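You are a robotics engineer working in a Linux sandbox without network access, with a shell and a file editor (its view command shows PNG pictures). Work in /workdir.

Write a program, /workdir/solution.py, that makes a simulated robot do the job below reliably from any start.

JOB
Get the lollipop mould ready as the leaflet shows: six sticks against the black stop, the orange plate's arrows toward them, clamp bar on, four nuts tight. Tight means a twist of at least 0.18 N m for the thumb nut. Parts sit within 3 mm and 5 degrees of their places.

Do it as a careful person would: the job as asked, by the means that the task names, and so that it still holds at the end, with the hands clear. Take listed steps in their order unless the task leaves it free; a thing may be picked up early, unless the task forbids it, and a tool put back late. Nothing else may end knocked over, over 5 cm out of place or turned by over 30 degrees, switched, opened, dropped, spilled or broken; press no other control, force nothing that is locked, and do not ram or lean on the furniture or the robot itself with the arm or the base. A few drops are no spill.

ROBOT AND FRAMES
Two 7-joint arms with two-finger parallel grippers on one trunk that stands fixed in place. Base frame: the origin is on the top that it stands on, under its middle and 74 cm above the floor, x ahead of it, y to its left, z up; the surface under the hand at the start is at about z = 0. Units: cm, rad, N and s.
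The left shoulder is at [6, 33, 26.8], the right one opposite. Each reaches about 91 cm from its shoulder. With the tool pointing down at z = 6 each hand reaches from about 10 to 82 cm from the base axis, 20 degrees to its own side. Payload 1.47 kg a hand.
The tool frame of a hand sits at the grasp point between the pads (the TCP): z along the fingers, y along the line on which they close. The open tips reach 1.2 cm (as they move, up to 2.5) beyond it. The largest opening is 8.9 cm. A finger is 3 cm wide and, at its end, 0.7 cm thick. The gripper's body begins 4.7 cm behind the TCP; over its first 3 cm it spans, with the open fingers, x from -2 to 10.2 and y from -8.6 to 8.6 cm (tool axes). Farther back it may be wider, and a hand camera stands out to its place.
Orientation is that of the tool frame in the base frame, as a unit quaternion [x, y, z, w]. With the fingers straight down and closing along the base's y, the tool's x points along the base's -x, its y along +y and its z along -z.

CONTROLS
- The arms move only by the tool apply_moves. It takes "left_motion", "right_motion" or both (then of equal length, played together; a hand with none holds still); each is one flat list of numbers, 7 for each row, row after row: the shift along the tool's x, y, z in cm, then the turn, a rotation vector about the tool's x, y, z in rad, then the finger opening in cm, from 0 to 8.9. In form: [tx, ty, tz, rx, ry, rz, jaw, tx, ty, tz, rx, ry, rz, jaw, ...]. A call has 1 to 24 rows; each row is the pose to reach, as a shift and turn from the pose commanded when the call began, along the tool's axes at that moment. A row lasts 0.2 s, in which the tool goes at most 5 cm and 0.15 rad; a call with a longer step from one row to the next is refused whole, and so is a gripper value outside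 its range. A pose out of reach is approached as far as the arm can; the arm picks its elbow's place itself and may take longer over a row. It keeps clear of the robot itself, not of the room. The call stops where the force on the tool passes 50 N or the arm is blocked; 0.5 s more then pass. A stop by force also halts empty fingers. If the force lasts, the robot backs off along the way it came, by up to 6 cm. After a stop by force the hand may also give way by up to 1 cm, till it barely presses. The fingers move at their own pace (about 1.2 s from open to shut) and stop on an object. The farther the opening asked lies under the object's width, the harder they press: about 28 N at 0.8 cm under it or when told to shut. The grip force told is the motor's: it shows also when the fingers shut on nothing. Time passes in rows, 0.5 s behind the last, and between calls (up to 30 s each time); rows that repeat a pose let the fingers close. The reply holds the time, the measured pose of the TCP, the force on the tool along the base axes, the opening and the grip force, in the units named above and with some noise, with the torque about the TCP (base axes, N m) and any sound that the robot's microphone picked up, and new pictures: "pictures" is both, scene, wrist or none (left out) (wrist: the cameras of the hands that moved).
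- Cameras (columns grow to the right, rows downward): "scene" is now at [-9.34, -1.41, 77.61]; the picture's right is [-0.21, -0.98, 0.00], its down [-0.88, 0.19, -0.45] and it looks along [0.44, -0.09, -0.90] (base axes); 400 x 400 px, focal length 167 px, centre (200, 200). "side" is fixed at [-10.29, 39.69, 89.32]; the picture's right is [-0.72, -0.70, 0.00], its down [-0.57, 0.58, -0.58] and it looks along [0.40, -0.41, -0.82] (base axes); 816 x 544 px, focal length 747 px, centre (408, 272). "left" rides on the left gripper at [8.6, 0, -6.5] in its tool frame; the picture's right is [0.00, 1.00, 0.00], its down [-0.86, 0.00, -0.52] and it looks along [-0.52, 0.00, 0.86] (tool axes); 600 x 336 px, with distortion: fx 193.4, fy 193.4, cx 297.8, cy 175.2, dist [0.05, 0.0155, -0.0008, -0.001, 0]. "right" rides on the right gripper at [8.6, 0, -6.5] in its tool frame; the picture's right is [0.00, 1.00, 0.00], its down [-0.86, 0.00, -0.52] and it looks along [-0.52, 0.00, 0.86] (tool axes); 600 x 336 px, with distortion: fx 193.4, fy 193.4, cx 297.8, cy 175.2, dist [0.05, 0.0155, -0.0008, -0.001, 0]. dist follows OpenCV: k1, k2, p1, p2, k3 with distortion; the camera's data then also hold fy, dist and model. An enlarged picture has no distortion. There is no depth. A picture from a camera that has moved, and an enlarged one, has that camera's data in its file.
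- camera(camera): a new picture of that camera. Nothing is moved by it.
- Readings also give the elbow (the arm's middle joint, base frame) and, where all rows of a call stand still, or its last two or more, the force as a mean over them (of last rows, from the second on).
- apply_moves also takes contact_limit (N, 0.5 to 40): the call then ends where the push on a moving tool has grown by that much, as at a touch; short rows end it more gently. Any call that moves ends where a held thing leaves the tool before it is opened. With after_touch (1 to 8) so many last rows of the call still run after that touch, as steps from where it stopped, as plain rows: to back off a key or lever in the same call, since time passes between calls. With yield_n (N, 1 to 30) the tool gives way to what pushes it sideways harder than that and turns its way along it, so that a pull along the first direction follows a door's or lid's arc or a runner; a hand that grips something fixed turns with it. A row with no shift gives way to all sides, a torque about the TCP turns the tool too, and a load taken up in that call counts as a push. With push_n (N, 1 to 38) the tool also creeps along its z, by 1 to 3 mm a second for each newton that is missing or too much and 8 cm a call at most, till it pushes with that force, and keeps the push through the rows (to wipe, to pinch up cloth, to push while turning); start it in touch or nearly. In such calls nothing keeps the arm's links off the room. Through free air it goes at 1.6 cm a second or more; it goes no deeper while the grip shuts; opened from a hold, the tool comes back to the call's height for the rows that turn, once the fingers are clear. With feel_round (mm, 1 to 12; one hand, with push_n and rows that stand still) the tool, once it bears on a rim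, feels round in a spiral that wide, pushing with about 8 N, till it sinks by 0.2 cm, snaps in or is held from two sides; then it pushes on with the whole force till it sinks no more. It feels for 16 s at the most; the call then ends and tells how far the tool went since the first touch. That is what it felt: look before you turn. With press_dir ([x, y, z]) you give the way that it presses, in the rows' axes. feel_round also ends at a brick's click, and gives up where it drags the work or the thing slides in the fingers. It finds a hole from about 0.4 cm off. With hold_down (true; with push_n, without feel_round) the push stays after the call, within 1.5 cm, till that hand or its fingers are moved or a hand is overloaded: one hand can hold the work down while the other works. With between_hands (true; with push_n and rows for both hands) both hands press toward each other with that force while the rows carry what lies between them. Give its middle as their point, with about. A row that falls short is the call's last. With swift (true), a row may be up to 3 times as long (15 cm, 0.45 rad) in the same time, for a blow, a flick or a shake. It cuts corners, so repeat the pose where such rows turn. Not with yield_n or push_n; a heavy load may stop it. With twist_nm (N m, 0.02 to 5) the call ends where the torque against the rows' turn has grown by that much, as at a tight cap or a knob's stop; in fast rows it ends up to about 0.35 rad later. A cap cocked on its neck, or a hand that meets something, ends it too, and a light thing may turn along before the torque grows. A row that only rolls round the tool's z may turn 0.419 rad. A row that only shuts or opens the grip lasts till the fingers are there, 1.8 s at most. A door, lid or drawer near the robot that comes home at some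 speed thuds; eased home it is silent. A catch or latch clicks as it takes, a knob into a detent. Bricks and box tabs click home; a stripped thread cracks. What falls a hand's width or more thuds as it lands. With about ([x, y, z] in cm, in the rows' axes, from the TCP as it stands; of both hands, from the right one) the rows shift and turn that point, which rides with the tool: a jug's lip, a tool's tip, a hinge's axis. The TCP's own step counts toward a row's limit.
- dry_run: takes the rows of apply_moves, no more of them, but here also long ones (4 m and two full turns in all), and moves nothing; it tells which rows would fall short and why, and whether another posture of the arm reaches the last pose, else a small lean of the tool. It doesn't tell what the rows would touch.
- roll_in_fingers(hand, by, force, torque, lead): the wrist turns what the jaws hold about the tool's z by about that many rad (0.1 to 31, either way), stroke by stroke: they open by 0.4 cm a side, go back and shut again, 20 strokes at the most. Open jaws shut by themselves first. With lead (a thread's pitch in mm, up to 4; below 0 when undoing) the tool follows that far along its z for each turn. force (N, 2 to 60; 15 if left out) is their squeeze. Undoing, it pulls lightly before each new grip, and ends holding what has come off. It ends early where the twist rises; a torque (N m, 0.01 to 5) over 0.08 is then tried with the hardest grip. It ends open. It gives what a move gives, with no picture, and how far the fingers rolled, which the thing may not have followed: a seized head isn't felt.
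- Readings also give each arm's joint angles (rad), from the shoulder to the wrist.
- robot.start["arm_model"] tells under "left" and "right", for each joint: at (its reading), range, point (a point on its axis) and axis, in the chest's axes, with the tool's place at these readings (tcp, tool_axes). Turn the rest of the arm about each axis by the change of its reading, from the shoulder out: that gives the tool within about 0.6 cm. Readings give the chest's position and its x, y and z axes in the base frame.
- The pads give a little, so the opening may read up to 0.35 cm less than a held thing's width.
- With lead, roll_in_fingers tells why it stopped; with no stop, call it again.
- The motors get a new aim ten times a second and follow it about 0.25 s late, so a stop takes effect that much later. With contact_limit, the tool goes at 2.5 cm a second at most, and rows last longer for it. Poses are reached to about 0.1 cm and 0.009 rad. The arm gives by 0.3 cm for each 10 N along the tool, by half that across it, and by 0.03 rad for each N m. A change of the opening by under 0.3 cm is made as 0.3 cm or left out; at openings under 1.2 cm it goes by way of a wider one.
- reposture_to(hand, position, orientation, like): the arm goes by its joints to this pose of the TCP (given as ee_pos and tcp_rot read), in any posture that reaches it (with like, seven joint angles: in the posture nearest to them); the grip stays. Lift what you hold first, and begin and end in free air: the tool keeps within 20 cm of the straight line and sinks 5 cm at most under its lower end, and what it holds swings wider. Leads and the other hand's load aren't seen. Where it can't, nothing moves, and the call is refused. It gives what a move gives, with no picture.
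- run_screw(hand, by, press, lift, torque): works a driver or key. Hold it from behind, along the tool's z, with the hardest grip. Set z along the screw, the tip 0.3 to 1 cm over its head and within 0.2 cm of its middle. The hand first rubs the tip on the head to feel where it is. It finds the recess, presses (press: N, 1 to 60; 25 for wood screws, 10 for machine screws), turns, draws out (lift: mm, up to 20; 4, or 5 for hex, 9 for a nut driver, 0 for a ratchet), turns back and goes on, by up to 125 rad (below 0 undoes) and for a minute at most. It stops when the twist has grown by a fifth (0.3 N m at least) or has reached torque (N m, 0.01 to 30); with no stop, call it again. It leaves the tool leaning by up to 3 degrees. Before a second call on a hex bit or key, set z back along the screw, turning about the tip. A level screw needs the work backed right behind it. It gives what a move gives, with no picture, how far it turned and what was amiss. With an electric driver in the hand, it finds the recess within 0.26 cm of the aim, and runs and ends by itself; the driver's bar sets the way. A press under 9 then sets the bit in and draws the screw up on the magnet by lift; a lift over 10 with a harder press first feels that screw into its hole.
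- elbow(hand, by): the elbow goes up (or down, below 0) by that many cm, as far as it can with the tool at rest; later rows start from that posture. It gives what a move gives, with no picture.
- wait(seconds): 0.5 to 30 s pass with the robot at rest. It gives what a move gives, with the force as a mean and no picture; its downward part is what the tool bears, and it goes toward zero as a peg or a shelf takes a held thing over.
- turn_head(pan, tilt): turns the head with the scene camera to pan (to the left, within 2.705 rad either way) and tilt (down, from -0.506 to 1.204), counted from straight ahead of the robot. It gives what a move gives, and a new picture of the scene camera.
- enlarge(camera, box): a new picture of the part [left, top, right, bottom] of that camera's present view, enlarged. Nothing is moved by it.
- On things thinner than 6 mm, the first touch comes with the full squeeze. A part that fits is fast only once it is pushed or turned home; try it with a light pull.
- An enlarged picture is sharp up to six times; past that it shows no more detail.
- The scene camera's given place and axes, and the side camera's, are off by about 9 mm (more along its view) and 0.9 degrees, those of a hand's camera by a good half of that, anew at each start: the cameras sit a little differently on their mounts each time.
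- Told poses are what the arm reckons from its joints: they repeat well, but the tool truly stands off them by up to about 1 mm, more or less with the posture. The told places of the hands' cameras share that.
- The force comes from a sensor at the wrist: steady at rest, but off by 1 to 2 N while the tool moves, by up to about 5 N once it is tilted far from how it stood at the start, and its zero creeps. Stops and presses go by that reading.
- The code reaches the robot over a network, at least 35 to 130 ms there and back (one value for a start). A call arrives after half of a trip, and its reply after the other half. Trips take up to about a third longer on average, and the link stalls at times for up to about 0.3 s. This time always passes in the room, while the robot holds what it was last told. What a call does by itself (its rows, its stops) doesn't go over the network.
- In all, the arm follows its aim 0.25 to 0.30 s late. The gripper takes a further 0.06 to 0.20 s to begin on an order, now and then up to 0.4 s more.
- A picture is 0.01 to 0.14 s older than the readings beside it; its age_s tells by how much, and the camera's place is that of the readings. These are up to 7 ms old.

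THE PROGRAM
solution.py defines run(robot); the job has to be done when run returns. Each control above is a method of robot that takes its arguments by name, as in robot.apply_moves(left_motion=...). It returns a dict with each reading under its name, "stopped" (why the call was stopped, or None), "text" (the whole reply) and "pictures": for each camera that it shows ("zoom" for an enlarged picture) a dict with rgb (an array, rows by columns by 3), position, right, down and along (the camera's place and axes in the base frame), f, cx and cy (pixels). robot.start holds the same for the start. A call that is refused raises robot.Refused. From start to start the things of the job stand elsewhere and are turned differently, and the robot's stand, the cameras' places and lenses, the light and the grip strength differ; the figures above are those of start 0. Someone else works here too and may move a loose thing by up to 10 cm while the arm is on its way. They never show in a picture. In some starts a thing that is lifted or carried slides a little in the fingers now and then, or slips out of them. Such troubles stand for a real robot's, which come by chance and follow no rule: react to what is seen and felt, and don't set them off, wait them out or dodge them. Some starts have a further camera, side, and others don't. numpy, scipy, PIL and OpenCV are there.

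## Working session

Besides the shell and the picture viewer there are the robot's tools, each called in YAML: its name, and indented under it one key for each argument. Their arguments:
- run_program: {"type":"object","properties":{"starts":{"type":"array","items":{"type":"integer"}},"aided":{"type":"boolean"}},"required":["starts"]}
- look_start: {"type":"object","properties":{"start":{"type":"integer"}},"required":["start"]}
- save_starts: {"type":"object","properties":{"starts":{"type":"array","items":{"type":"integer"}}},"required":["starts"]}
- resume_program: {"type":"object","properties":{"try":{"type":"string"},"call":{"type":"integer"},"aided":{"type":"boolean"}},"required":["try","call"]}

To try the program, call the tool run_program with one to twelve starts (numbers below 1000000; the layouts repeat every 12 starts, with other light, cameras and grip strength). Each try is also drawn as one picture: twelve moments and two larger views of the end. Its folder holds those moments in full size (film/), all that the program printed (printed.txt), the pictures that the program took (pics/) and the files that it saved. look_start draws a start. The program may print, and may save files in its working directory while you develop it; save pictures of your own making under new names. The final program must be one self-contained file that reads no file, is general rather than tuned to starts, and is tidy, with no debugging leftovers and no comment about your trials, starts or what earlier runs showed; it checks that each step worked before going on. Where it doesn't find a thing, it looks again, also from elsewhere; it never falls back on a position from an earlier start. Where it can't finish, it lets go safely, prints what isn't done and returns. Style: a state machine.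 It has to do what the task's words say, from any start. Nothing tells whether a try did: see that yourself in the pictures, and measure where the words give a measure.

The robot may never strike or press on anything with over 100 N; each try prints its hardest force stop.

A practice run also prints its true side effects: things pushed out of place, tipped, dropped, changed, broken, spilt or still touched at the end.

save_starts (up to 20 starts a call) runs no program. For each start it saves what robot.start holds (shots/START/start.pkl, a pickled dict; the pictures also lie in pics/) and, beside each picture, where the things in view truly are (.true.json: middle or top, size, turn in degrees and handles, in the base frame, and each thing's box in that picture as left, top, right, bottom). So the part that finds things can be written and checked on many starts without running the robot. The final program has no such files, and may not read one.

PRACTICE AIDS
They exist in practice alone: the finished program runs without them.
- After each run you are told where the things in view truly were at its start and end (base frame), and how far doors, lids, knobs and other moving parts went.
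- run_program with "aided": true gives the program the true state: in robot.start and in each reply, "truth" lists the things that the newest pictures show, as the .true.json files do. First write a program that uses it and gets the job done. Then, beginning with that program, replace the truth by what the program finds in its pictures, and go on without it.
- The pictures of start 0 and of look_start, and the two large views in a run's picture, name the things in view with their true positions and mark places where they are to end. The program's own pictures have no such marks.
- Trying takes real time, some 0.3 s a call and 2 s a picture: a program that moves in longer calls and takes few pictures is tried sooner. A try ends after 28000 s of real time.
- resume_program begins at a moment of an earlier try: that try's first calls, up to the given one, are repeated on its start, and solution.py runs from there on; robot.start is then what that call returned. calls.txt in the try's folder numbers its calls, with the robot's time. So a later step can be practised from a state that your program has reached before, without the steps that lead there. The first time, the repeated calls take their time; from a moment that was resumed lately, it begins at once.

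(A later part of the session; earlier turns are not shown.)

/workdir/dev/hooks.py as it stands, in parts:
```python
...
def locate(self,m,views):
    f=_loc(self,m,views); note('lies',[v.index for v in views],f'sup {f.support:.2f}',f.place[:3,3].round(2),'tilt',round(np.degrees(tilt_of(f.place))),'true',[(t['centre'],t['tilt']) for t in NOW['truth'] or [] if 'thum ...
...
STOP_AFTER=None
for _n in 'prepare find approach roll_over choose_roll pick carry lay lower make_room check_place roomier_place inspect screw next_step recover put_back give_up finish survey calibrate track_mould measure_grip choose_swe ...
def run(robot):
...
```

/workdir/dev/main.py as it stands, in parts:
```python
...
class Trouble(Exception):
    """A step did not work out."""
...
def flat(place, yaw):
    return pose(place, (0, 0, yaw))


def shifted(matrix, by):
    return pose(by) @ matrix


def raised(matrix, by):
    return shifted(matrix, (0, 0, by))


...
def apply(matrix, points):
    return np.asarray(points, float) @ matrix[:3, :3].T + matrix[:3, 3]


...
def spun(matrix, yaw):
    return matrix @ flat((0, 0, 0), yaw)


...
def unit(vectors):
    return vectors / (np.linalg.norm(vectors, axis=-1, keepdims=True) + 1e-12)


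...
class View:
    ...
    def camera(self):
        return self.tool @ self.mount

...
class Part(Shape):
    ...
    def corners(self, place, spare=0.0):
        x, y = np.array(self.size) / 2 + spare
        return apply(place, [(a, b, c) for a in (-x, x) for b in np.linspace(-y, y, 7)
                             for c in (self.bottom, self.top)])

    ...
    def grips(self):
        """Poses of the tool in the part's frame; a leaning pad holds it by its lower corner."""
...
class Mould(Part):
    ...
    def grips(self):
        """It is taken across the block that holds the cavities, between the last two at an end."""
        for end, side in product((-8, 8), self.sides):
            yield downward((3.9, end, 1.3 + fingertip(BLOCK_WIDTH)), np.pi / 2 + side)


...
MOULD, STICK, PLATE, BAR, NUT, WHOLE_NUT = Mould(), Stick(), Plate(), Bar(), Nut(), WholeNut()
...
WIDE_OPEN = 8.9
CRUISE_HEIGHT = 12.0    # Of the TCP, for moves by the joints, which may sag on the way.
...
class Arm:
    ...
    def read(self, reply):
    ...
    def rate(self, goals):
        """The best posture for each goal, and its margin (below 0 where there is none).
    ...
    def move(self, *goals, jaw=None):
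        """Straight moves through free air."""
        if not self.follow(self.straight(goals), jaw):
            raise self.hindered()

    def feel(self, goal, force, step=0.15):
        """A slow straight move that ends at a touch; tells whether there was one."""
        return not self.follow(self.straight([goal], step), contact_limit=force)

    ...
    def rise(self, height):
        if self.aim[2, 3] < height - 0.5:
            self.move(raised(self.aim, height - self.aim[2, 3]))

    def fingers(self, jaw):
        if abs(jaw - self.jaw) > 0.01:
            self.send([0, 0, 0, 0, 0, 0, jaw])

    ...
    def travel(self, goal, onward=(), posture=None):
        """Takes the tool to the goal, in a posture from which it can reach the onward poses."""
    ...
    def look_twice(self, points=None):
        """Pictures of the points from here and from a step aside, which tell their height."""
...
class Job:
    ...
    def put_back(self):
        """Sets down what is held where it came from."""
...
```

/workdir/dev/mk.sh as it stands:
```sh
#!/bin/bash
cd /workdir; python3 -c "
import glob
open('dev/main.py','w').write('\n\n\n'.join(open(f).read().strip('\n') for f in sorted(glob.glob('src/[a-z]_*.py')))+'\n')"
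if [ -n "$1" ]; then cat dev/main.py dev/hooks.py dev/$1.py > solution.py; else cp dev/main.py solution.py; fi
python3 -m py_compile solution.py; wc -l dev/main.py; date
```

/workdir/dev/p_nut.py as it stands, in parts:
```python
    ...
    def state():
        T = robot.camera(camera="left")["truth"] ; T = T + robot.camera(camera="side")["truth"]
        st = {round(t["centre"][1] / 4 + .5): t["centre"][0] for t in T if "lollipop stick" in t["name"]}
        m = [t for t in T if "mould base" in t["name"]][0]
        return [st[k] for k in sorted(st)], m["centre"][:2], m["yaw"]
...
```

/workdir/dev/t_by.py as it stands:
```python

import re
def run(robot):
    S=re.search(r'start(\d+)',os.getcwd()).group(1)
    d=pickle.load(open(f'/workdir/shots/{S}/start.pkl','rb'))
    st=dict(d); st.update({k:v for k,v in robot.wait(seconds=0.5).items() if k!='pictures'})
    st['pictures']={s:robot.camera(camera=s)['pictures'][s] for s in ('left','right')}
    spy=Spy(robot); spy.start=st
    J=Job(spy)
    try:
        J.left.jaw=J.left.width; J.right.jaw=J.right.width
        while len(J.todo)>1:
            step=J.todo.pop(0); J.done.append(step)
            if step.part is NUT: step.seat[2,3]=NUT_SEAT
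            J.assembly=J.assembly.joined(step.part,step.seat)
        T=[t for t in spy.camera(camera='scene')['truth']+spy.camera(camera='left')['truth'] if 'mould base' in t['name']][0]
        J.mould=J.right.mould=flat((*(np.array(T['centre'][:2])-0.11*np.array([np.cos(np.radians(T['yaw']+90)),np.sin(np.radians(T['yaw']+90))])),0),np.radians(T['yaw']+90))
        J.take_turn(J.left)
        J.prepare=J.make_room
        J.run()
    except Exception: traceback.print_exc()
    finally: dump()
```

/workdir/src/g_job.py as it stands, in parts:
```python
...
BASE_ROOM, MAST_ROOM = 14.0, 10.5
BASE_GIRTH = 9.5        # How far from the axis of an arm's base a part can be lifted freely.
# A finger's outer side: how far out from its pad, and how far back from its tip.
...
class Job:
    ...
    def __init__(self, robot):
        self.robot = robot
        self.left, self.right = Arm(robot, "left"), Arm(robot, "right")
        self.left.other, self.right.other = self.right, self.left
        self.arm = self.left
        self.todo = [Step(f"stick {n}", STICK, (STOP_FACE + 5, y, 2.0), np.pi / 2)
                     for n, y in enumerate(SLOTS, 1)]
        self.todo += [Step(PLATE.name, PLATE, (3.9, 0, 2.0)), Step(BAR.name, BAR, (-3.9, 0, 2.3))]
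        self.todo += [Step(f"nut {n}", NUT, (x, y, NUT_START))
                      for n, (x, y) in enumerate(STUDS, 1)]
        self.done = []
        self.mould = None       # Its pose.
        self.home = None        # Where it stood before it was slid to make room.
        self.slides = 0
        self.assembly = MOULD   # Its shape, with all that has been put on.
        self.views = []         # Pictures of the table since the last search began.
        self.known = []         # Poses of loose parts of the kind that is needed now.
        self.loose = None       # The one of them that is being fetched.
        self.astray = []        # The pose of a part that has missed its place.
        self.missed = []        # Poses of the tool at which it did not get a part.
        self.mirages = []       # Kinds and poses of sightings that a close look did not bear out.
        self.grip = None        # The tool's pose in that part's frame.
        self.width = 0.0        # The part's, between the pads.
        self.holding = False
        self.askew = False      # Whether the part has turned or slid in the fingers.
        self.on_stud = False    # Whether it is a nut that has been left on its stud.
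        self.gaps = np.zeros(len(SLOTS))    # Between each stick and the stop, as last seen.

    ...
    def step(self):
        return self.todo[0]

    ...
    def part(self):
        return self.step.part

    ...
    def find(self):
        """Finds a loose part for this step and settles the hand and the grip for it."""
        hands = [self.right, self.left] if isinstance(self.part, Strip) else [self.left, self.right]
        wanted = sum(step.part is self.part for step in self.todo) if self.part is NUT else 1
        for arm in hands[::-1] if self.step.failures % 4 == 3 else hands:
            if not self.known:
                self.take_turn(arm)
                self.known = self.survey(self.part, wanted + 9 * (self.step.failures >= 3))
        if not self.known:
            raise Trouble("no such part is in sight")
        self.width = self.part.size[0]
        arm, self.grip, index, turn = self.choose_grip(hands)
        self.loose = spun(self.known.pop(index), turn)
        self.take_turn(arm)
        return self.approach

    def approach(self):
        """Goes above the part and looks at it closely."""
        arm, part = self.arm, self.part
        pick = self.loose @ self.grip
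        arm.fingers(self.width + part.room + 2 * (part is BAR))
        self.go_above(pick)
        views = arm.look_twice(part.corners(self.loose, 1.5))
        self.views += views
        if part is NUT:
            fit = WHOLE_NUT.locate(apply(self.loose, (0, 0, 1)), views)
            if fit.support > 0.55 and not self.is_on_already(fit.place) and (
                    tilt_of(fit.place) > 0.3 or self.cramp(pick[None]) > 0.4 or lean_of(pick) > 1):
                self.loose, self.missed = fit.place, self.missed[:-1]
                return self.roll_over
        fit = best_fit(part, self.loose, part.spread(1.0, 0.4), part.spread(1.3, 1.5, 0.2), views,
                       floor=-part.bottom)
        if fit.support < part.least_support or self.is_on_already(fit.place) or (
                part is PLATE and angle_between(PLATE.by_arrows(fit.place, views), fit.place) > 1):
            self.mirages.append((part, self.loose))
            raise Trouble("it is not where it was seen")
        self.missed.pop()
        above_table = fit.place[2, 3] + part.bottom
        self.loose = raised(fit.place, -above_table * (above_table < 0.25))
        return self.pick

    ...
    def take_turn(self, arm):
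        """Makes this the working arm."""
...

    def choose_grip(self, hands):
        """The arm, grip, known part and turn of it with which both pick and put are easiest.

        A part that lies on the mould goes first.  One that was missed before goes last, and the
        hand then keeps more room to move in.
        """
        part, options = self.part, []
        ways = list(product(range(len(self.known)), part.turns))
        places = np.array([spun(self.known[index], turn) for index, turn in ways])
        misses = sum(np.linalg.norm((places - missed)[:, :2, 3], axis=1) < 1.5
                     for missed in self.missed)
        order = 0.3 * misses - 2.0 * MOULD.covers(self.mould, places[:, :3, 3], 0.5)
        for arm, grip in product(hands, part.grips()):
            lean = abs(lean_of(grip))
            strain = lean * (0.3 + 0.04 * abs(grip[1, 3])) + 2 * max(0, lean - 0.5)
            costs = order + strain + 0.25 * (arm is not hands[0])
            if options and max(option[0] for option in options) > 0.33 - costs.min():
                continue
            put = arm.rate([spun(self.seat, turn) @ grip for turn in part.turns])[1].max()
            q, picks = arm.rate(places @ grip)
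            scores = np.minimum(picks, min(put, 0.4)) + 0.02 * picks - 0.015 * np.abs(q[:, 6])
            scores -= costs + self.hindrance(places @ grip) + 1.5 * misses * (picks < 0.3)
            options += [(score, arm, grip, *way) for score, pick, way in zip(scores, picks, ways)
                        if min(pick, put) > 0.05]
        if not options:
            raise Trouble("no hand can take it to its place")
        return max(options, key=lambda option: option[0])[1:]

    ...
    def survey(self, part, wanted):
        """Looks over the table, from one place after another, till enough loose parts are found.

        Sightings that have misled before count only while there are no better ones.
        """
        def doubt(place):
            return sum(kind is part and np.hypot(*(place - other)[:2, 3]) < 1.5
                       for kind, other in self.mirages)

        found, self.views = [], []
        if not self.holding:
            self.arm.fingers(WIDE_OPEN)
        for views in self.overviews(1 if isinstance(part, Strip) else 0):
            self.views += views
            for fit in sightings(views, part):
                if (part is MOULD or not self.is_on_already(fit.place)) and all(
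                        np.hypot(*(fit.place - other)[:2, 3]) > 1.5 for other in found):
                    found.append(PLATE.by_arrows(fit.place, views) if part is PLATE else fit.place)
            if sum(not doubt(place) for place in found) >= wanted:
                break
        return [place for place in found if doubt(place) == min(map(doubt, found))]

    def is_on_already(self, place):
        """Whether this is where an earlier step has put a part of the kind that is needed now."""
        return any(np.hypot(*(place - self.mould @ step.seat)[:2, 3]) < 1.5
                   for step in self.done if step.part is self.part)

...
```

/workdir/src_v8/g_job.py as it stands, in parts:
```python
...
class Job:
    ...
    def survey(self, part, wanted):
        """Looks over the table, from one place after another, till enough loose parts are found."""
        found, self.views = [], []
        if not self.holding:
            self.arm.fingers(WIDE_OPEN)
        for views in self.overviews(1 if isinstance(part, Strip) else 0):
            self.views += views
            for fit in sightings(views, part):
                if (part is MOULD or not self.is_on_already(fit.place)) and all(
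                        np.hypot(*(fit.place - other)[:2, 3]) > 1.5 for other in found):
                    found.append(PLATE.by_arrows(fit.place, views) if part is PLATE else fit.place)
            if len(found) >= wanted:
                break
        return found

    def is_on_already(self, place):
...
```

```bash
cd /workdir && cp src_v8/*.py src/ && python3 - <<'E'
def sub(path, old, new):
    s=open(path).read(); assert s.count(old)==1,(path,old,s.count(old)); open(path,'w').write(s.replace(old,new))
g='src/g_job.py'
sub(g,'''        self.grip = None        # The tool's''','''        self.mirages = []       # Kinds and poses of sightings that a close look did not bear out.
        self.grip = None        # The tool's''')
sub(g,'''            raise Trouble("it is not where it was seen")
        self.missed.pop()
''','''            raise self.misled()
        self.missed.pop()
''')
sub(g,'''        """Looks over the table, from one place after another, till enough loose parts are found."""
        found, self.views = [], []
''','''        """Looks over the table, from one place after another, till enough loose parts are found.

        Sightings that have misled before count only while there are no better ones.
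        """
        def doubt(place):
            return sum(kind is part and np.hypot(*(place - other)[:2, 3]) < 1.5
                       for kind, other in self.mirages)

        found, self.views = [], []
''')
sub(g,'''            if len(found) >= wanted:
                break
        return found
''','''            if sum(not doubt(place) for place in found) >= wanted:
                break
        return [place for place in found if doubt(place) == min(map(doubt, found))]

    def misled(self):
        self.mirages.append((self.part, self.loose))
        return Trouble("it is not where it was seen")
''')
sub(g,'''BASE_GIRTH = 9.5 ''','''# Nearer to them than this, a nut can only be reached with the fingers wide open.
BASE_NOOK, MAST_NOOK = 10.4, 8.6
BASE_GIRTH = 9.5 ''')
sub(g,'''        self.width = self.part.size[0]
        arm, self.grip''','''        self.width = self.part.size[0]
        for self.loose in self.known:
            if self.part is NUT and self.out_of_nook().any():
                self.take_turn(self.left if self.loose[1, 3] > 0 else self.right)
                return self.draw_out
        arm, self.grip''')
sub(g,'''    def approach(self):
''','''    def draw_out(self):
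        """Takes a nut that lies at the robot's foot straight out to where it can be picked up."""
        arm, out = self.arm, self.out_of_nook()
        yaw, grip = np.arctan2(out[0], -out[1]), min(NUT.grips(), key=lean_of)
        end = flat((*(self.loose[:2, 3] + out[:2]), 0), yaw) @ grip
        arm.fingers(WIDE_OPEN)
        arm.travel(raised(end, CRUISE_HEIGHT - end[2, 3]), [end])
        views = arm.look_twice(NUT.corners(self.loose, 1.5))
        fit = WHOLE_NUT.locate(apply(self.loose, (0, 0, 1)), views)
        if fit.support < 0.55:
            raise self.misled()
        place = flat((*fit.place[:2, 3], 0), yaw)
        pick = place @ grip
        arm.move(raised(end, 6), raised(pick, 6), raised(pick, 3))
        if arm.feel(pick, 5, step=0.3):
            raise Trouble("the fingers met something on the way down")
        arm.fingers(self.width - 0.9)
        if arm.feel(raised(shifted(pick, out), 0.2), 7, step=0.5):
            arm.fingers(WIDE_OPEN)
            raise Trouble("it does not come away from the robot's foot")
        self.astray = [shifted(place, out)]
        return self.recover

    def approach(self):
''')
sub(g,'''    def choose_grip(self, hands):
''','''    def out_of_nook(self):
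        """The level shift that a nut needs if it lies too near to an arm's base or to the mast."""
        for foot, nook in ((self.left.chain.shoulder, BASE_NOOK),
                           (self.right.chain.shoulder, BASE_NOOK), (0, MAST_NOOK)):
            out = (self.loose[:3, 3] - foot) * (1, 1, 0)
            if np.linalg.norm(out) < nook + min(1, self.step.failures):
                return (nook + 3) * unit(out) - out
        return np.zeros(3)

    def choose_grip(self, hands):
''')
h='dev/hooks.py'
sub(h,"'prepare find approach","'prepare find draw_out approach")
E
awk 'length>100{print FILENAME": "FNR}' src/*.py; dev/mk.sh t_by
```

```text
1972 dev/main.py
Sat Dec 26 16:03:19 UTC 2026
```

resume_program:
  try: "058_start236"
  call: 1152
  aided: true

```text
start 236: the program ran to its end; ended at 1818 s after 125 calls; force stops 0; side effects: none; picture: runs/064_start236/film.png
truly, at the start (base frame, cm): lollipop mould base middle [25.6, -6.0, 2.0], turned -100.0 degrees; lollipop stick middle [32.8, 32.1, 1.9], turned -85.0 degrees; lollipop stick middle [33.1, 28.5, 1.9], turned -85.0 degrees; lollipop stick middle [33.4, 24.9, 1.9], turned -85.0 degrees; lollipop stick middle [33.8, 21.3, 1.9], turned -85.0 degrees; lollipop stick middle [34.1, 17.7, 1.9], turned -85.0 degrees; lollipop stick middle [34.4, 14.1, 1.9], turned -85.0 degrees; mould top plate middle [34.1, -41.4, 1.9], turned -103.0 degrees; clamp bar middle [26.3, -39.5, 1.8], turned -103.0 degrees; thumb nut middle [12.7, 24.6, 0.8], turned -109.0 degrees; thumb nut middle [21.2, 29.1, 0.8], turned -104.0 degrees; thumb nut middle [12.7, 13.5, 0.8], turned -100.0 degrees; thumb nut middle [24.7, 15.7, 0.8], turned -99.0 degrees; mould leaflet middle [52.1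, -2.5, 13.3], turned -92.0 degrees; sprinkles tub middle [63.5, 47.0, 4.8], turned -90.0 degrees; cocoa butter tub middle [63.5, 28.5, 4.8], turned -90.0 degrees
truly, at the end (base frame, cm): lollipop mould base middle [25.5, -6.0, 2.0], turned -100.0 degrees; lollipop stick middle [26.1, 4.0, 2.0], turned -100.0 degrees; lollipop stick middle [24.7, -3.9, 2.0], turned -100.0 degrees; lollipop stick middle [25.4, 0.1, 2.0], turned -100.0 degrees; lollipop stick middle [22.7, -15.6, 2.0], turned -100.0 degrees; lollipop stick middle [23.4, -11.8, 2.0], turned -100.0 degrees; lollipop stick middle [24.1, -7.7, 2.0], turned -100.0 degrees; mould top plate middle [29.1, -6.6, 2.5], turned -100.0 degrees; clamp bar middle [21.4, -5.3, 2.6], turned -100.0 degrees; thumb nut middle [26.8, -19.6, 3.7], turned -114.0 degrees; thumb nut middle [23.7, 7.6, 3.7], turned -127.0 degrees; thumb nut middle [19.2, -18.2, 3.7], turned -132.0 degrees; thumb nut middle [31.4, 6.2, 3.7], turned -164.0 degrees; milk powder tub middle [63.5, -57.0, 4.8], turned -90.0 degrees; plate rest middle [30.2, -40.5, 0.7], turned -103.0 degrees; sprinkles tub middle [63.5, 47.0, 4.8], turned -90.0 degrees
The mould is ready.
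```

```bash
cd /workdir && sed -n '/draw_out/,/nut 4:carry/p' runs/064_start236/trace.txt | cut -c1-200
```

```text
== nut 4:draw_out t=1647 call=26
27 1651.9 repos L0 [19.39,29.55,11.95] y165.9 l-0.50 w8.88 g0.1 F[-1.5,-0.7,0.2] T[0.09,-0.2,-0.08] q[0.9,-0.7,-0.7,2.9,-0.3,1.4,0.4] 
29 1653.0 enlar [235, 99, 350, 163] view6
30 1654.0 apply L2 [18.15,24.66,11.98] y165.6 l-0.49 w8.88 g0.0 F[-1.7,-0.8,0.1] T[0.1,-0.23,-0.1] q[1.0,-0.7,-0.6,2.9,-0.2,1.3,0.5] 
32 1655.1 enlar [183, 99, 298, 163] view7
   # lies [6, 7] sup 0.70 [15.64 30.67  1.04] tilt 1 true [([15.6, 30.7, 0.8], 0)]
33 1659.1 apply L4 [16.04,30.62,6.25] y165.8 l-0.50 w8.88 g0.2 F[-1.6,-0.8,0.0] T[0.11,-0.21,-0.1] q[0.8,-0.7,-0.8,3.0,-0.4,1.2,0.4] 
34 1661.9 apply L11 [16.1,30.62,3.28] y165.8 l-0.50 w8.88 g0.0 F[-1.6,-0.7,0.0] T[0.1,-0.21,-0.08] q[0.9,-0.5,-0.9,3.1,-0.5,1.0,0.3] 
35 1663.9 apply L1 [16.09,30.62,3.27] y165.8 l-0.50 w2.61 g26.4 F[-1.6,-0.5,0.3] T[0.1,-0.23,-0.08] q[0.9,-0.5,-0.9,3.1,-0.5,1.0,0.3] 
36 1666.0 apply L8 [19.58,29.78,3.38] y165.8 l-0.50 w2.61 g26.5 F[-1.8,-0.6,0.2] T[0.08,-0.26,-0.08] q[1.0,-0.4,-0.9,2.9,-0.4,1.0,0.3] 
== nut 4:recover t=1666 call=36
37 1667.0 apply L1 [19.59,29.78,3.48] y165.8 l-0.50 w3.4 g0.1 F[-2.0,-0.8,0.3] T[0.1,-0.28,-0.1] q[1.0,-0.4,-0.9,2.9,-0.4,1.0,0.3] 
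38 1668.2 apply L3 [19.54,29.72,12.03] y165.7 l-0.50 w3.4 g0.1 F[-2.5,-0.5,-0.2] T[0.09,-0.3,-0.08] q[0.9,-0.7,-0.7,2.9,-0.3,1.4,0.4] 
== nut 4:find t=1668 call=38
== nut 4:approach t=1668 call=38
39 1670.1 apply L1 [19.54,29.72,12.05] y165.7 l-0.50 w3.8 g0.1 F[-2.0,-0.7,-0.1] T[0.1,-0.26,-0.1] q[0.9,-0.7,-0.7,2.9,-0.3,1.4,0.4] 
40 1670.1 dry_r every row is in reach
41 1671.2 apply L2 [19.5,29.6,12.03] y150.7 l-0.50 w3.8 g0.1 F[-1.8,-0.5,0.3] T[0.07,-0.27,-0.1] q[1.0,-0.7,-0.7,2.9,-0.4,1.4,0.2] 
42 1671.2 dry_r every row is in reach
44 1672.3 enlar [230, 62, 364, 137] view8
45 1673.3 apply L2 [17.07,25.21,12.07] y150.6 l-0.50 w3.8 g0.0 F[-1.8,-0.3,0.2] T[0.03,-0.26,-0.1] q[1.1,-0.7,-0.6,2.9,-0.3,1.4,0.4] 
47 1674.4 enlar [161, 60, 297, 136] view9
   # lies [8, 9] sup 0.61 [19.06 29.94  0.99] tilt 1 true [([19.1, 29.9, 0.8], 0)]
   # fit nut [8, 9] sup 0.69 [19.05, 29.94, -0.02] y60.7 p0.000 r0.000 d [1.0, 1.3, -0.2, 0.0, -0.0, 0.0]
   # true ([-0.0, -0.06, 0.05], -104.0)
== nut 4:pick t=1674 call=47
48 1686.5 apply L3 [19.48,29.79,8.61] y150.7 l-0.50 w3.8 g0.1 F[-2.0,-0.5,0.2] T[0.07,-0.28,-0.11] q[1.0,-0.6,-0.8,2.9,-0.4,1.3,0.2] 
49 1690.9 apply L19 [19.47,29.72,3.21] y150.8 l-0.50 w3.8 g0.0 F[-1.9,-0.3,0.1] T[0.04,-0.26,-0.09] q[1.1,-0.4,-0.9,3.0,-0.4,1.0,0.2] 
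50 1692.1 apply L1 [19.47,29.73,3.2] y150.8 l-0.50 w2.51 g23.6 F[-1.9,-0.5,0.1] T[0.05,-0.25,-0.1] q[1.1,-0.4,-0.9,3.0,-0.4,1.0,0.2] 
51 1693.5 apply L4 [19.5,29.76,4.73] y150.7 l-0.50 w2.51 g23.5 F[-2.0,-0.6,-0.1] T[0.07,-0.29,-0.13] q[1.1,-0.4,-0.8,2.9,-0.4,1.1,0.2] 
52 1694.3 apply L1 [19.48,29.76,8.58] y150.6 l-0.50 w2.51 g23.4 F[-2.0,-0.6,-0.4] T[0.07,-0.27,-0.12] q[1.0,-0.6,-0.7,2.9,-0.4,1.3,0.2] 
== nut 4:carry t=1694 call=52
```

```bash
cd /workdir && python3 - <<'E'
s=open('dev/t_by.py').read()
s=s.replace('''        J.prepare=J.make_room
        J.run()
''','''        L=J.left.chain.shoulder*(1,1,0); M=np.zeros(3)
        until(J,J.find,J.carry)
        for foot,nook,b,r in ((L,10.4,-80,8.6),(L,10.4,35,8.8),(M,8.6,20,6.6),(M,8.6,70,7.5),(L,10.4,-10,8.5)):
            plant(J,foot,nook,np.radians(b),r)
            J.step.failures=0; J.known=[]; J.missed=[]; J.mirages=[]
            t=NOW['t']; until(J,J.find,J.carry); print('   picked after',round(NOW['t']-t))
''')
s=s.replace('def run(robot):','''def until(J,state,stop):
    while state!=stop:
        try: state=state()
        except Trouble as t:
            print('   ',state.__name__,t); J.step.failures+=1; state=J.recover
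            if J.step.failures>4: raise
def plant(J,foot,nook,b,r):
    arm=J.arm; u=np.array([np.cos(b),np.sin(b),0]); yaw=b+np.pi/2
    places=[spun(flat(foot+u*(nook+4),yaw),t) for t in NUT.turns]
    J.loose=places[np.argmax(arm.rate([p@J.grip for p in places])[1])]
    J.put_back(); arm.rise(12)
    grip=min(NUT.grips(),key=lean_of); P=lambda rr:flat(foot+u*rr,yaw)@grip
    arm.fingers(1.3); p=P(nook+7.5)
    arm.travel(raised(p,12-p[2,3]),[p]); arm.move(raised(p,3)); arm.feel(p,5,step=0.3)
    arm.feel(P(r+2.85),6,step=0.4); arm.move(raised(P(nook+5),1)); arm.rise(12)
    T=[t for t in J.robot.camera(camera=arm.side)['truth'] if 'thumb nut' in t['name'] and t['centre'][2]<2]
    print('planted',np.degrees(b).round(),r,[(t['centre'],t['tilt'],round(float(np.hypot(*(t['centre']-foot)[:2])),1)) for t in T])
def run(robot):''')
open('dev/t_pl.py','w').write(s)
E
dev/mk.sh t_pl
```

```text
1972 dev/main.py
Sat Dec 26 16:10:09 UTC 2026
```

resume_program:
  try: "058_start236"
  call: 1152
  aided: true

```text
start 236: the program ran to its end; ended at 1828 s after 128 calls; force stops 0; side effects: none; picture: runs/065_start236/film.png
truly, at the start (base frame, cm): lollipop mould base middle [25.6, -6.0, 2.0], turned -100.0 degrees; lollipop stick middle [32.8, 32.1, 1.9], turned -85.0 degrees; lollipop stick middle [33.1, 28.5, 1.9], turned -85.0 degrees; lollipop stick middle [33.4, 24.9, 1.9], turned -85.0 degrees; lollipop stick middle [33.8, 21.3, 1.9], turned -85.0 degrees; lollipop stick middle [34.1, 17.7, 1.9], turned -85.0 degrees; lollipop stick middle [34.4, 14.1, 1.9], turned -85.0 degrees; mould top plate middle [34.1, -41.4, 1.9], turned -103.0 degrees; clamp bar middle [26.3, -39.5, 1.8], turned -103.0 degrees; thumb nut middle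 [12.7, 24.6, 0.8], turned -109.0 degrees; thumb nut middle [21.2, 29.1, 0.8], turned -104.0 degrees; thumb nut middle [12.7, 13.5, 0.8], turned -100.0 degrees; thumb nut middle [24.7, 15.7, 0.8], turned -99.0 degrees; mould leaflet middle [52.1, -2.5, 13.3], turned -92.0 degrees; sprinkles tub middle [63.5, 47.0, 4.8], turned -90.0 degrees; cocoa butter tub middle [63.5, 28.5, 4.8], turned -90.0 degrees
truly, at the end (base frame, cm): lollipop mould base middle [25.5, -6.0, 2.0], turned -100.0 degrees; lollipop stick middle [26.2, 4.0, 2.0], turned -100.0 degrees; lollipop stick middle [24.8, -3.9, 2.0], turned -100.0 degrees; lollipop stick middle [25.5, 0.1, 2.0], turned -100.0 degrees; lollipop stick middle [22.7, -15.6, 2.0], turned -100.0 degrees; lollipop stick middle [23.4, -11.7, 2.0], turned -100.0 degrees; lollipop stick middle [24.1, -7.7, 2.0], turned -100.0 degrees; mould top plate middle [29.1, -6.6, 2.5], turned -100.0 degrees; clamp bar middle [21.4, -5.3, 2.6], turned -100.0 degrees; thumb nut middle [26.8, -19.5, 3.7], turned -114.0 degrees; thumb nut middle [11.9, 4.4, 0.8], turned -12.0 degrees; thumb nut middle [19.2, -18.2, 3.7], turned -132.0 degrees; thumb nut middle [31.4, 6.2, 3.7], turned -164.0 degrees; milk powder tub middle [63.5, -57.0, 4.8], turned -90.0 degrees; stick rest middle [33.6, 23.1, 1.1], turned -85.0 degrees; plate rest middle [30.2, -40.5, 0.7], turned -103.0 degrees
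planted -80.0 8.6 [([8.2, 21.0, 0.8], 0, 12.2)]
   picked after 37
planted 35.0 8.8 [([17.1, 40.8, 0.8], 0, 13.6)]
   picked after 37
Traceback (most recent call last):
  File "solution.py", line 2118, in run
    plant(J,foot,nook,np.radians(b),r)
    ~~~~~^^^^^^^^^^^^^^^^^^^^^^^^^^^^^
  File "solution.py", line 2095, in plant
    arm.travel(raised(p,12-p[2,3]),[p]); arm.move(raised(p,3)); arm.feel(p,5,step=0.3)
    ~~~~~~~~~~^^^^^^^^^^^^^^^^^^^^^^^^^
  File "solution.py", line 1036, in travel
    raise Trouble(f"the {self.side} hand cannot get to {goal[:3, 3].round(1)}")
<run_path>.Trouble: the left hand cannot get to [15.5  5.7 12. ]
```

```bash
cd /workdir && grep -n -A14 "put_back" runs/065_start236/trace.txt | cut -c1-250 | head -34
```

```text
60:== nut 4:put_back t=1701 call=51
61-52 1700.6 dry_r every row is in reach
62-53 1703.1 apply L9 [8.58,18.38,8.65] y100.2 l-0.50 w2.61 g24.5 F[-2.1,-0.1,-0.4] T[0.01,-0.28,-0.16] q[0.5,-0.7,1.0,2.9,0.5,1.3,-0.5] 
63-54 1707.9 apply L20 [8.6,18.36,3.15] y100.4 l-0.50 w2.61 g25.0 F[-2.1,-0.2,0.3] T[0.02,-0.23,-0.13] q[0.3,-0.5,1.3,2.9,0.6,1.1,-0.4] stopped in row 20 (left hand): the force on the tool changed by as much as was asked; the commanded pose now lies 
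64-55 1708.9 apply L1 [8.6,18.37,3.15] y99.9 l-0.50 w3.4 g0.1 F[-1.9,-0.1,0.0] T[0.01,-0.25,-0.14] q[0.3,-0.5,1.3,2.9,0.6,1.1,-0.4] 
65-56 1710.0 apply L3 [8.62,18.35,11.98] y99.8 l-0.50 w3.4 g0.0 F[-2.0,-0.4,-0.1] T[0.07,-0.26,-0.16] q[0.5,-0.8,0.9,2.8,0.5,1.5,-0.5] 
66-57 1711.2 apply L1 [8.61,18.33,11.97] y100.0 l-0.50 w1.29 g0.1 F[-2.1,0.1,-0.2] T[0.01,-0.28,-0.16] q[0.5,-0.8,0.9,2.8,0.5,1.5,-0.5] 
67-58 1713.1 repos L0 [9.17,14.88,11.92] y100.0 l-0.50 w1.29 g0.1 F[-2.0,0.2,-0.1] T[-0.01,-0.27,-0.15] q[1.4,-0.4,-0.0,2.7,-0.0,1.3,0.0] 
68-59 1714.1 apply L2 [9.24,14.98,6.3] y100.0 l-0.51 w1.29 g0.1 F[-2.0,-0.1,-0.1] T[0.02,-0.27,-0.16] q[1.4,-0.2,-0.0,2.8,-0.0,1.1,0.0] 
69-60 1716.9 apply L11 [9.22,14.96,3.28] y100.0 l-0.50 w1.29 g0.1 F[-2.0,-0.2,0.0] T[0.02,-0.27,-0.15] q[1.4,-0.1,-0.0,2.8,-0.0,0.9,0.0] 
70-61 1719.4 apply L17 [8.77,17.8,3.37] y100.0 l-0.50 w1.29 g0.0 F[-2.2,0.0,-0.1] T[0.01,-0.29,-0.16] q[1.4,-0.2,0.0,2.9,-0.0,0.9,0.0] stopped in row 10 (left hand): the force on the tool changed by as much as was asked; the commanded pose now lies o
71-62 1720.2 apply L1 [8.74,17.4,4.11] y99.9 l-0.50 w1.29 g0.0 F[-2.2,-0.1,-0.2] T[0.03,-0.3,-0.17] q[1.4,-0.2,0.0,2.9,-0.0,1.0,0.0] 
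72-63 1721.2 apply L2 [8.71,17.38,11.91] y100.0 l-0.49 w1.29 g0.0 F[-2.0,-0.3,0.2] T[0.02,-0.26,-0.15] q[1.4,-0.5,0.0,2.8,0.0,1.3,-0.0] 
73-64 1721.2 camer 
74-== nut 4:find t=1721 call=64
--
99:== nut 4:put_back t=1758 call=85
100-86 1757.8 dry_r every row is in reach
101-87 1762.3 apply L19 [18.09,41.46,8.6] y-145.3 l-0.50 w2.61 g24.9 F[-1.2,-1.0,-1.0] T[0.11,-0.12,-0.02] q[0.5,-0.9,-1.2,2.8,-0.7,1.5,0.7] 
102-88 1767.0 apply L20 [18.14,41.44,3.17] y-145.3 l-0.50 w2.61 g24.5 F[-1.2,-1.1,-1.1] T[0.11,-0.12,-0.03] q[0.6,-0.8,-1.4,2.9,-0.8,1.3,0.7] stopped in row 20 (left hand): the force on the tool changed by as much as was asked; the commanded pose now
103-89 1768.0 apply L1 [18.14,41.44,3.17] y-145.3 l-0.50 w3.4 g0.1 F[-1.2,-1.0,-0.8] T[0.09,-0.11,-0.02] q[0.6,-0.8,-1.4,2.9,-0.8,1.2,0.7] 
104-90 1769.2 apply L3 [18.05,41.46,11.97] y-145.3 l-0.50 w3.4 g0.2 F[-1.7,-0.7,-0.4] T[0.06,-0.21,0.01] q[0.4,-1.0,-1.1,2.8,-0.6,1.6,0.7] 
105-91 1770.4 apply L1 [18.07,41.45,12.06] y-145.3 l-0.50 w1.29 g0.2 F[-1.3,-0.7,-0.7] T[0.06,-0.14,0.0] q[0.4,-1.0,-1.0,2.8,-0.6,1.6,0.7] 
106-92 1772.4 repos L0 [21.08,43.51,12.04] y-145.2 l-0.50 w1.29 g0.1 F[-1.5,-0.8,-0.5] T[0.08,-0.17,0.01] q[-0.6,-0.4,-0.0,2.7,-0.0,1.3,0.0] 
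107-93 1773.4 apply L2 [20.99,43.46,6.17] y-145.0 l-0.50 w1.29 g0.0 F[-1.4,-0.8,-0.6] T[0.07,-0.17,0.01] q[-0.6,-0.2,-0.0,2.8,-0.0,1.1,0.0] 
108-94 1776.0 apply L10 [20.99,43.49,3.16] y-145.1 l-0.50 w1.29 g0.1 F[-1.4,-0.8,-0.6] T[0.07,-0.15,0.01] q[-0.6,-0.1,-0.0,2.8,-0.0,0.9,0.0] 
109-95 1777.6 apply L16 [20.0,42.77,3.2] y-145.1 l-0.50 w1.29 g0.2 F[-1.3,-0.7,-0.6] T[0.06,-0.15,0.0] q[-0.6,-0.1,-0.0,2.9,-0.0,0.9,0.0] stopped in row 5 (left hand): the force on the tool changed by as much as was asked; the commanded pose now lies
110-96 1778.4 apply L1 [18.96,42.07,4.09] y-144.7 l-0.50 w1.29 g0.1 F[-1.1,-1.0,-1.0] T[0.08,-0.09,-0.03] q[-0.6,-0.2,-0.0,2.9,0.0,1.0,0.0] 
111-97 1779.4 apply L2 [18.94,42.14,11.9] y-144.6 l-0.50 w1.29 g0.0 F[-1.6,-1.0,-0.7] T[0.1,-0.18,0.0] q[-0.6,-0.5,-0.0,2.8,-0.0,1.3,0.0] 
112-98 1779.4 camer 
113-== nut 4:find t=1779 call=98
--
138:== nut 4:put_back t=1816 call=119
139-120 1816.5 dry_r every row is in reach
```

```bash
cd /workdir && python3 - <<'E'
s=open('dev/t_pl.py').read()
s=s.replace("grip=min(NUT.grips(),key=lean_of); P=lambda rr:flat(foot+u*rr,yaw)@grip\n    arm.fingers(1.3); p=P(nook+7.5)",
"h=NUT.holds; NUT.holds=[(0.9,-0.4)]; grip=next(NUT.grips()); NUT.holds=h; P=lambda rr:flat(foot+u*rr,yaw+np.pi)@grip\n    arm.fingers(1.3); p=P(nook+5)")
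s=s.replace("flat(foot+u*(nook+4),yaw)","flat(foot+u*(nook+2),yaw)").replace("P(r+2.85)","P(r+1.9)").replace("raised(P(nook+5),1)","raised(P(nook+3),1)")
open('dev/t_pl.py','w').write(s)
E
dev/mk.sh t_pl
```

```text
1972 dev/main.py
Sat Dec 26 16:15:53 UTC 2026
```

resume_program:
  try: "058_start236"
  call: 1152
  aided: true

```text
start 236: the program ran to its end; ended at 1697 s after 60 calls; force stops 0; side effects: none; picture: runs/066_start236/film.png
truly, at the start (base frame, cm): lollipop mould base middle [25.6, -6.0, 2.0], turned -100.0 degrees; lollipop stick middle [32.8, 32.1, 1.9], turned -85.0 degrees; lollipop stick middle [33.1, 28.5, 1.9], turned -85.0 degrees; lollipop stick middle [33.4, 24.9, 1.9], turned -85.0 degrees; lollipop stick middle [33.8, 21.3, 1.9], turned -85.0 degrees; lollipop stick middle [34.1, 17.7, 1.9], turned -85.0 degrees; lollipop stick middle [34.4, 14.1, 1.9], turned -85.0 degrees; mould top plate middle [34.1, -41.4, 1.9], turned -103.0 degrees; clamp bar middle [26.3, -39.5, 1.8], turned -103.0 degrees; thumb nut middle [12.7, 24.6, 0.8], turned -109.0 degrees; thumb nut middle [21.2, 29.1, 0.8], turned -104.0 degrees; thumb nut middle [12.7, 13.5, 0.8], turned -100.0 degrees; thumb nut middle [24.7, 15.7, 0.8], turned -99.0 degrees; mould leaflet middle [52.1, -2.5, 13.3], turned -92.0 degrees; sprinkles tub middle [63.5, 47.0, 4.8], turned -90.0 degrees; cocoa butter tub middle [63.5, 28.5, 4.8], turned -90.0 degrees
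truly, at the end (base frame, cm): lollipop mould base middle [25.5, -6.0, 2.0], turned -100.0 degrees; lollipop stick middle [26.2, 4.0, 2.0], turned -100.0 degrees; lollipop stick middle [24.8, -3.9, 2.0], turned -100.0 degrees; lollipop stick middle [25.5, 0.1, 2.0], turned -100.0 degrees; lollipop stick middle [22.7, -15.6, 2.0], turned -100.0 degrees; lollipop stick middle [23.4, -11.7, 2.0], turned -100.0 degrees; lollipop stick middle [24.1, -7.7, 2.0], turned -100.0 degrees; mould top plate middle [29.1, -6.6, 2.5], turned -100.0 degrees; clamp bar middle [21.4, -5.3, 2.6], turned -100.0 degrees; thumb nut middle [26.8, -19.5, 3.7], turned -114.0 degrees; thumb nut middle [8.1, 20.8, 0.8], turned 175.0 degrees; thumb nut middle [19.2, -18.2, 3.7], turned -132.0 degrees; thumb nut middle [31.4, 6.2, 3.7], turned -164.0 degrees; stick rest middle [33.6, 23.1, 1.1], turned -85.0 degrees; milk powder tub middle [63.5, -57.0, 4.8], turned -90.0 degrees; plate rest middle [30.2, -40.5, 0.7], turned -103.0 degrees
Traceback (most recent call last):
  File "solution.py", line 2118, in run
    plant(J,foot,nook,np.radians(b),r)
    ~~~~~^^^^^^^^^^^^^^^^^^^^^^^^^^^^^
  File "solution.py", line 2095, in plant
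    arm.travel(raised(p,12-p[2,3]),[p]); arm.move(raised(p,3)); arm.feel(p,5,step=0.3)
    ~~~~~~~~~~^^^^^^^^^^^^^^^^^^^^^^^^^
  File "solution.py", line 1036, in travel
    raise Trouble(f"the {self.side} hand cannot get to {goal[:3, 3].round(1)}")
<run_path>.Trouble: the left hand cannot get to [ 8.9 16.7 12. ]
```

```bash
cd /workdir && python3 - <<'E'
s=open('dev/t_pl.py').read()
s=s.replace("(L,10.4,-80,8.6),(L,10.4,35,8.8),(M,8.6,20,6.6),(M,8.6,70,7.5),(L,10.4,-10,8.5)","(L,10.4,-55,8.6),(L,10.4,45,8.8),(L,10.4,-15,8.5),(M,8.6,50,6.6),(M,8.6,25,7.3)")
s=s.replace("            plant(J,foot,nook,np.radians(b),r)\n","            try: plant(J,foot,nook,np.radians(b),r)\n            except Trouble as t: print('no plant',b,t); J.arm.rise(12)\n")
s=s.replace("p=P(nook+5)","p=P(nook+4.5)")
open('dev/t_pl.py','w').write(s)
E
dev/mk.sh t_pl
```

```text
1972 dev/main.py
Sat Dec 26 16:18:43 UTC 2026
```

resume_program:
  try: "058_start236"
  call: 1152
  aided: true

```text
start 236: the program ran to its end; ended at 2406 s after 550 calls; force stops 0; side effects: none; picture: runs/067_start236/film.png
truly, at the start (base frame, cm): lollipop mould base middle [25.6, -6.0, 2.0], turned -100.0 degrees; lollipop stick middle [32.8, 32.1, 1.9], turned -85.0 degrees; lollipop stick middle [33.1, 28.5, 1.9], turned -85.0 degrees; lollipop stick middle [33.4, 24.9, 1.9], turned -85.0 degrees; lollipop stick middle [33.8, 21.3, 1.9], turned -85.0 degrees; lollipop stick middle [34.1, 17.7, 1.9], turned -85.0 degrees; lollipop stick middle [34.4, 14.1, 1.9], turned -85.0 degrees; mould top plate middle [34.1, -41.4, 1.9], turned -103.0 degrees; clamp bar middle [26.3, -39.5, 1.8], turned -103.0 degrees; thumb nut middle [12.7, 24.6, 0.8], turned -109.0 degrees;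 thumb nut middle [21.2, 29.1, 0.8], turned -104.0 degrees; thumb nut middle [12.7, 13.5, 0.8], turned -100.0 degrees; thumb nut middle [24.7, 15.7, 0.8], turned -99.0 degrees; mould leaflet middle [52.1, -2.5, 13.3], turned -92.0 degrees; sprinkles tub middle [63.5, 47.0, 4.8], turned -90.0 degrees; cocoa butter tub middle [63.5, 28.5, 4.8], turned -90.0 degrees
truly, at the end (base frame, cm): lollipop mould base middle [25.5, -6.0, 2.0], turned -100.0 degrees; lollipop stick middle [26.2, 4.0, 2.0], turned -100.0 degrees; lollipop stick middle [24.8, -3.9, 2.0], turned -100.0 degrees; lollipop stick middle [25.5, 0.1, 2.0], turned -100.0 degrees; lollipop stick middle [22.7, -15.6, 2.0], turned -100.0 degrees; lollipop stick middle [23.4, -11.7, 2.0], turned -100.0 degrees; lollipop stick middle [24.1, -7.7, 2.0], turned -100.0 degrees; mould top plate middle [29.1, -6.6, 2.5], turned -100.0 degrees; clamp bar middle [21.4, -5.3, 2.6], turned -100.0 degrees; thumb nut middle [26.8, -19.5, 3.7], turned -114.0 degrees; thumb nut middle [6.8, 3.2, 0.8], turned -19.0 degrees; thumb nut middle [19.2, -18.2, 3.7], turned -132.0 degrees; thumb nut middle [31.4, 6.2, 3.7], turned -164.0 degrees; milk powder tub middle [63.5, -57.0, 4.8], turned -90.0 degrees; plate rest middle [30.2, -40.5, 0.7], turned -103.0 degrees; stick rest middle [33.6, 23.1, 1.1], turned -85.0 degrees
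planted -55.0 8.6 [([11.0, 25.9, 0.8], 0, 8.7)]
   picked after 49
planted 45.0 8.8 [([12.2, 39.3, 0.8], 0, 8.8)]
   picked after 46
planted -15.0 8.5 [([14.3, 30.8, 0.8], 0, 8.6)]
    draw_out it does not come away from the robot's foot
    draw_out it does not come away from the robot's foot
    draw_out it does not come away from the robot's foot
   picked after 242
no plant 50 the left hand cannot get to [ 9.1 10.9 12. ]
    approach it is not where it was seen
   picked after 91
planted 25.0 7.3 [([6.8, 3.2, 0.8], 0, 7.5)]
    approach it is not where it was seen
    draw_out the left hand cannot get to [11.  5. 12.]
    draw_out the left hand cannot get to [10.9  5.1 12. ]
    draw_out the left hand cannot get to [10.9  5.2 12. ]
    draw_out the left hand cannot get to [11.  5. 12.]
Traceback (most recent call last):
  File "solution.py", line 2121, in run
    t=NOW['t']; until(J,J.find,J.carry); print('   picked after',round(NOW['t']-t))
                ~~~~~^^^^^^^^^^^^^^^^^^
  File "solution.py", line 2084, in until
    try: state=state()
               ~~~~~^^
  File "solution.py", line 2056, in g
    try: r=f(self,*a,**k)
           ~^^^^^^^^^^^^^
  File "solution.py", line 1368, in draw_out
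    arm.travel(raised(end, CRUISE_HEIGHT - end[2, 3]), [end])
    ~~~~~~~~~~^^^^^^^^^^^^^^^^^^^^^^^^^^^^^^^^^^^^^^^^^^^^^^^
  File "solution.py", line 1036, in travel
    raise Trouble(f"the {self.side} hand cannot get to {goal[:3, 3].round(1)}")
<run_path>.Trouble: the left hand cannot get to [11.  5. 12.]
```

```bash
cd /workdir && awk '/== nut 4:draw_out/{n++} n==4' runs/067_start236/trace.txt | head -16 | cut -c1-330; echo; awk '/== nut 4:draw_out/{n++} n==7' runs/067_start236/trace.txt | head -14 | cut -c1-260; echo; awk '/== nut 4:draw_out/{n++} n==2' runs/067_start236/trace.txt | head -11 | cut -c1-260; grep -n -B4 "not where" runs/067_start236/trace.txt | grep -E "lies|fit"
```

```text
== nut 4:draw_out t=1870 call=165
166 1875.3 repos L0 [19.4,29.6,11.95] y165.5 l-0.50 w8.88 g0.1 F[-1.2,-0.2,-0.3] T[0.02,-0.14,-0.05] q[0.9,-0.7,-0.7,2.9,-0.3,1.4,0.4] 
168 1876.3 enlar [243, 110, 346, 168] view24
169 1877.4 apply L2 [18.17,24.69,11.99] y165.3 l-0.50 w8.88 g0.0 F[-1.6,-0.8,-0.6] T[0.1,-0.18,-0.1] q[1.1,-0.7,-0.6,2.9,-0.2,1.4,0.5] 
171 1878.5 enlar [195, 110, 298, 168] view25
   # lies [24, 25] sup 0.84 [14.27 30.79  1.07] tilt 0 true [([14.3, 30.8, 0.8], 0)]
172 1882.6 apply L5 [14.67,30.68,6.24] y165.7 l-0.50 w8.88 g0.2 F[-1.5,-0.8,-0.5] T[0.11,-0.16,-0.09] q[0.8,-0.8,-0.8,3.1,-0.5,1.3,0.4] 
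173 1885.2 apply L10 [14.71,30.68,3.18] y165.7 l-0.50 w8.88 g0.1 F[-1.3,-0.5,-0.3] T[0.06,-0.15,-0.07] q[0.9,-0.6,-0.8,3.1,-0.5,1.1,0.4] 
174 1887.0 apply L1 [15.11,30.72,3.32] y165.5 l-0.49 w2.51 g24.1 F[4.8,4.9,-0.5] T[0.08,-0.2,-0.24] q[0.9,-0.6,-0.8,3.1,-0.5,1.1,0.4] 
175 1888.0 apply L10 [15.19,30.72,3.31] y165.5 l-0.50 w2.51 g24.1 F[0.3,-0.2,-0.3] T[0.06,-0.18,-0.11] q[0.9,-0.6,-0.8,3.1,-0.5,1.1,0.3] stops so far: 1 stopped in row 3 (left hand): the arm was blocked (hand on the robot's body); the commanded pose is now the measured one
176 1889.8 apply L1 [15.14,30.68,3.27] y165.4 l-0.50 w8.84 g0.0 F[-1.4,-0.7,-0.4] T[0.09,-0.17,-0.08] q[0.9,-0.6,-0.8,3.1,-0.5,1.1,0.3] stops so far: 1
   # TROUBLE draw_out it does not come away from the robot's foot
== nut 4:recover t=1890 call=176
177 1891.0 apply L3 [15.14,30.69,11.97] y165.3 l-0.50 w8.84 g0.0 F[-1.2,-0.4,-0.6] T[0.06,-0.12,-0.07] q[0.8,-1.0,-0.6,3.0,-0.4,1.5,0.4] stops so far: 1
== nut 4:find t=1891 call=177
== nut 4:survey t=1891 call=177

== nut 4:draw_out t=2052 call=296
297 2056.9 repos L0 [19.54,30.05,12.0] y167.9 l-0.50 w8.88 g0.0 F[-2.0,-0.7,-0.6] T[0.09,-0.22,-0.09] q[0.9,-0.7,-0.7,2.9,-0.3,1.4,0.4] stops so far: 3
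299 2057.9 enlar [243, 112, 345, 170] view56
300 2059.0 apply L2 [18.52,25.12,12.02] y167.5 l-0.50 w8.88 g0.1 F[-1.9,-0.6,-0.9] T[0.07,-0.2,-0.07] q[1.0,-0.7,-0.6,2.9,-0.2,1.3,0.5] stops so far: 3
302 2060.0 enlar [193, 113, 296, 170] view57
   # lies [56, 57] sup 0.81 [14.4  31.32  1.02] tilt 0 true [([14.5, 31.3, 0.8], 0)]
303 2064.8 apply L5 [14.85,31.27,6.11] y167.7 l-0.50 w8.88 g0.0 F[-1.7,-1.1,-0.6] T[0.14,-0.19,-0.11] q[0.8,-0.8,-0.8,3.1,-0.5,1.3,0.4] stops so far: 3
304 2067.6 apply L11 [14.87,31.23,3.19] y167.7 l-0.50 w8.88 g0.0 F[-1.8,-0.6,-0.8] T[0.08,-0.18,-0.07] q[0.8,-0.6,-0.8,3.1,-0.5,1.1,0.4] stops so far: 3
305 2069.6 apply L1 [15.21,31.25,3.22] y167.3 l-0.49 w2.51 g23.4 F[3.3,0.7,-0.8] T[0.09,-0.18,-0.11] q[0.8,-0.6,-0.8,3.1,-0.5,1.1,0.4] stops so far: 3
306 2072.2 apply L10 [19.53,30.19,3.32] y167.3 l-0.50 w2.51 g23.8 F[-1.9,-0.6,-0.6] T[0.08,-0.22,-0.08] q[1.0,-0.4,-0.9,3.0,-0.4,1.0,0.3] stops so far: 3
== nut 4:recover t=2072 call=306
307 2073.2 apply L1 [19.54,30.19,3.32] y167.4 l-0.50 w3.43 g0.0 F[-2.0,-0.6,-0.7] T[0.07,-0.22,-0.08] q[1.0,-0.4,-0.9,3.0,-0.4,1.0,0.3] stops so far: 3
308 2074.4 apply L3 [19.5,30.23,11.93] y167.4 l-0.49 w3.43 g0.1 F[-1.6,-0.8,-0.6] T[0.1,-0.17,-0.09] q[0.9,-0.8,-0.7,2.9,-0.4,1.4,0.4] stops so far: 3
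== nut 4:find t=2074 call=308

== nut 4:draw_out t=1729 call=72
73 1733.6 repos L0 [13.97,21.63,12.03] y124.4 l-0.50 w8.84 g0.1 F[-1.8,-0.3,0.0] T[0.04,-0.24,-0.13] q[1.6,-0.7,-0.7,2.9,-0.3,1.4,0.4] 
75 1734.7 enlar [241, 104, 357, 169] view12
76 1735.7 apply L2 [9.83,18.83,12.04] y124.3 l-0.50 w8.84 g0.1 F[-2.1,-0.2,-0.2] T[0.03,-0.27,-0.14] q[1.8,-0.7,-0.6,2.9,-0.2,1.4,0.5] 
78 1736.8 enlar [193, 103, 310, 169] view13
   # lies [12, 13] sup 0.82 [10.94 25.85  1.1 ] tilt 1 true [([11.0, 25.9, 0.8], 0)]
79 1741.3 apply L5 [11.09,25.39,6.17] y124.9 l-0.50 w8.84 g0.0 F[-2.0,-0.2,-0.2] T[0.02,-0.26,-0.13] q[1.5,-0.8,-0.7,3.1,-0.5,1.3,0.4] 
80 1743.9 apply L10 [11.08,25.38,3.15] y124.9 l-0.50 w8.84 g0.0 F[-1.6,-0.2,-0.1] T[0.04,-0.21,-0.12] q[1.6,-0.6,-0.8,3.1,-0.5,1.1,0.4] 
81 1745.9 apply L1 [11.08,25.37,3.14] y124.9 l-0.50 w2.51 g23.9 F[-1.7,-0.4,-0.2] T[0.05,-0.23,-0.12] q[1.6,-0.6,-0.8,3.1,-0.5,1.1,0.4] 
82 1748.5 apply L10 [13.93,21.36,3.4] y124.9 l-0.50 w2.51 g23.9 F[-1.9,-0.2,-0.7] T[0.04,-0.25,-0.13] q[1.8,-0.4,-0.9,2.9,-0.3,1.0,0.3] 
== nut 4:recover t=1748 call=82
374-   # lies [64, 65] sup 0.46 [31.22  2.84  3.46] tilt 75 true []
375-   # fit nut [64, 65] sup 0.35 [30.96, 3.27, 2.07] y137.2 p-0.318 r-0.176 d [0.1, -1.7, 2.5, -123.1, 16.6, 0.0]
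453-   # lies [80, 81] sup 0.45 [30.78  4.12  2.25] tilt 60 true []
454-   # fit nut [80, 81] sup 0.27 [30.49, 3.02, 1.57] y-14.9 p0.010 r-0.019 d [-3.0, -2.2, -1.9, 10.6, 221.2, 0.0]
```

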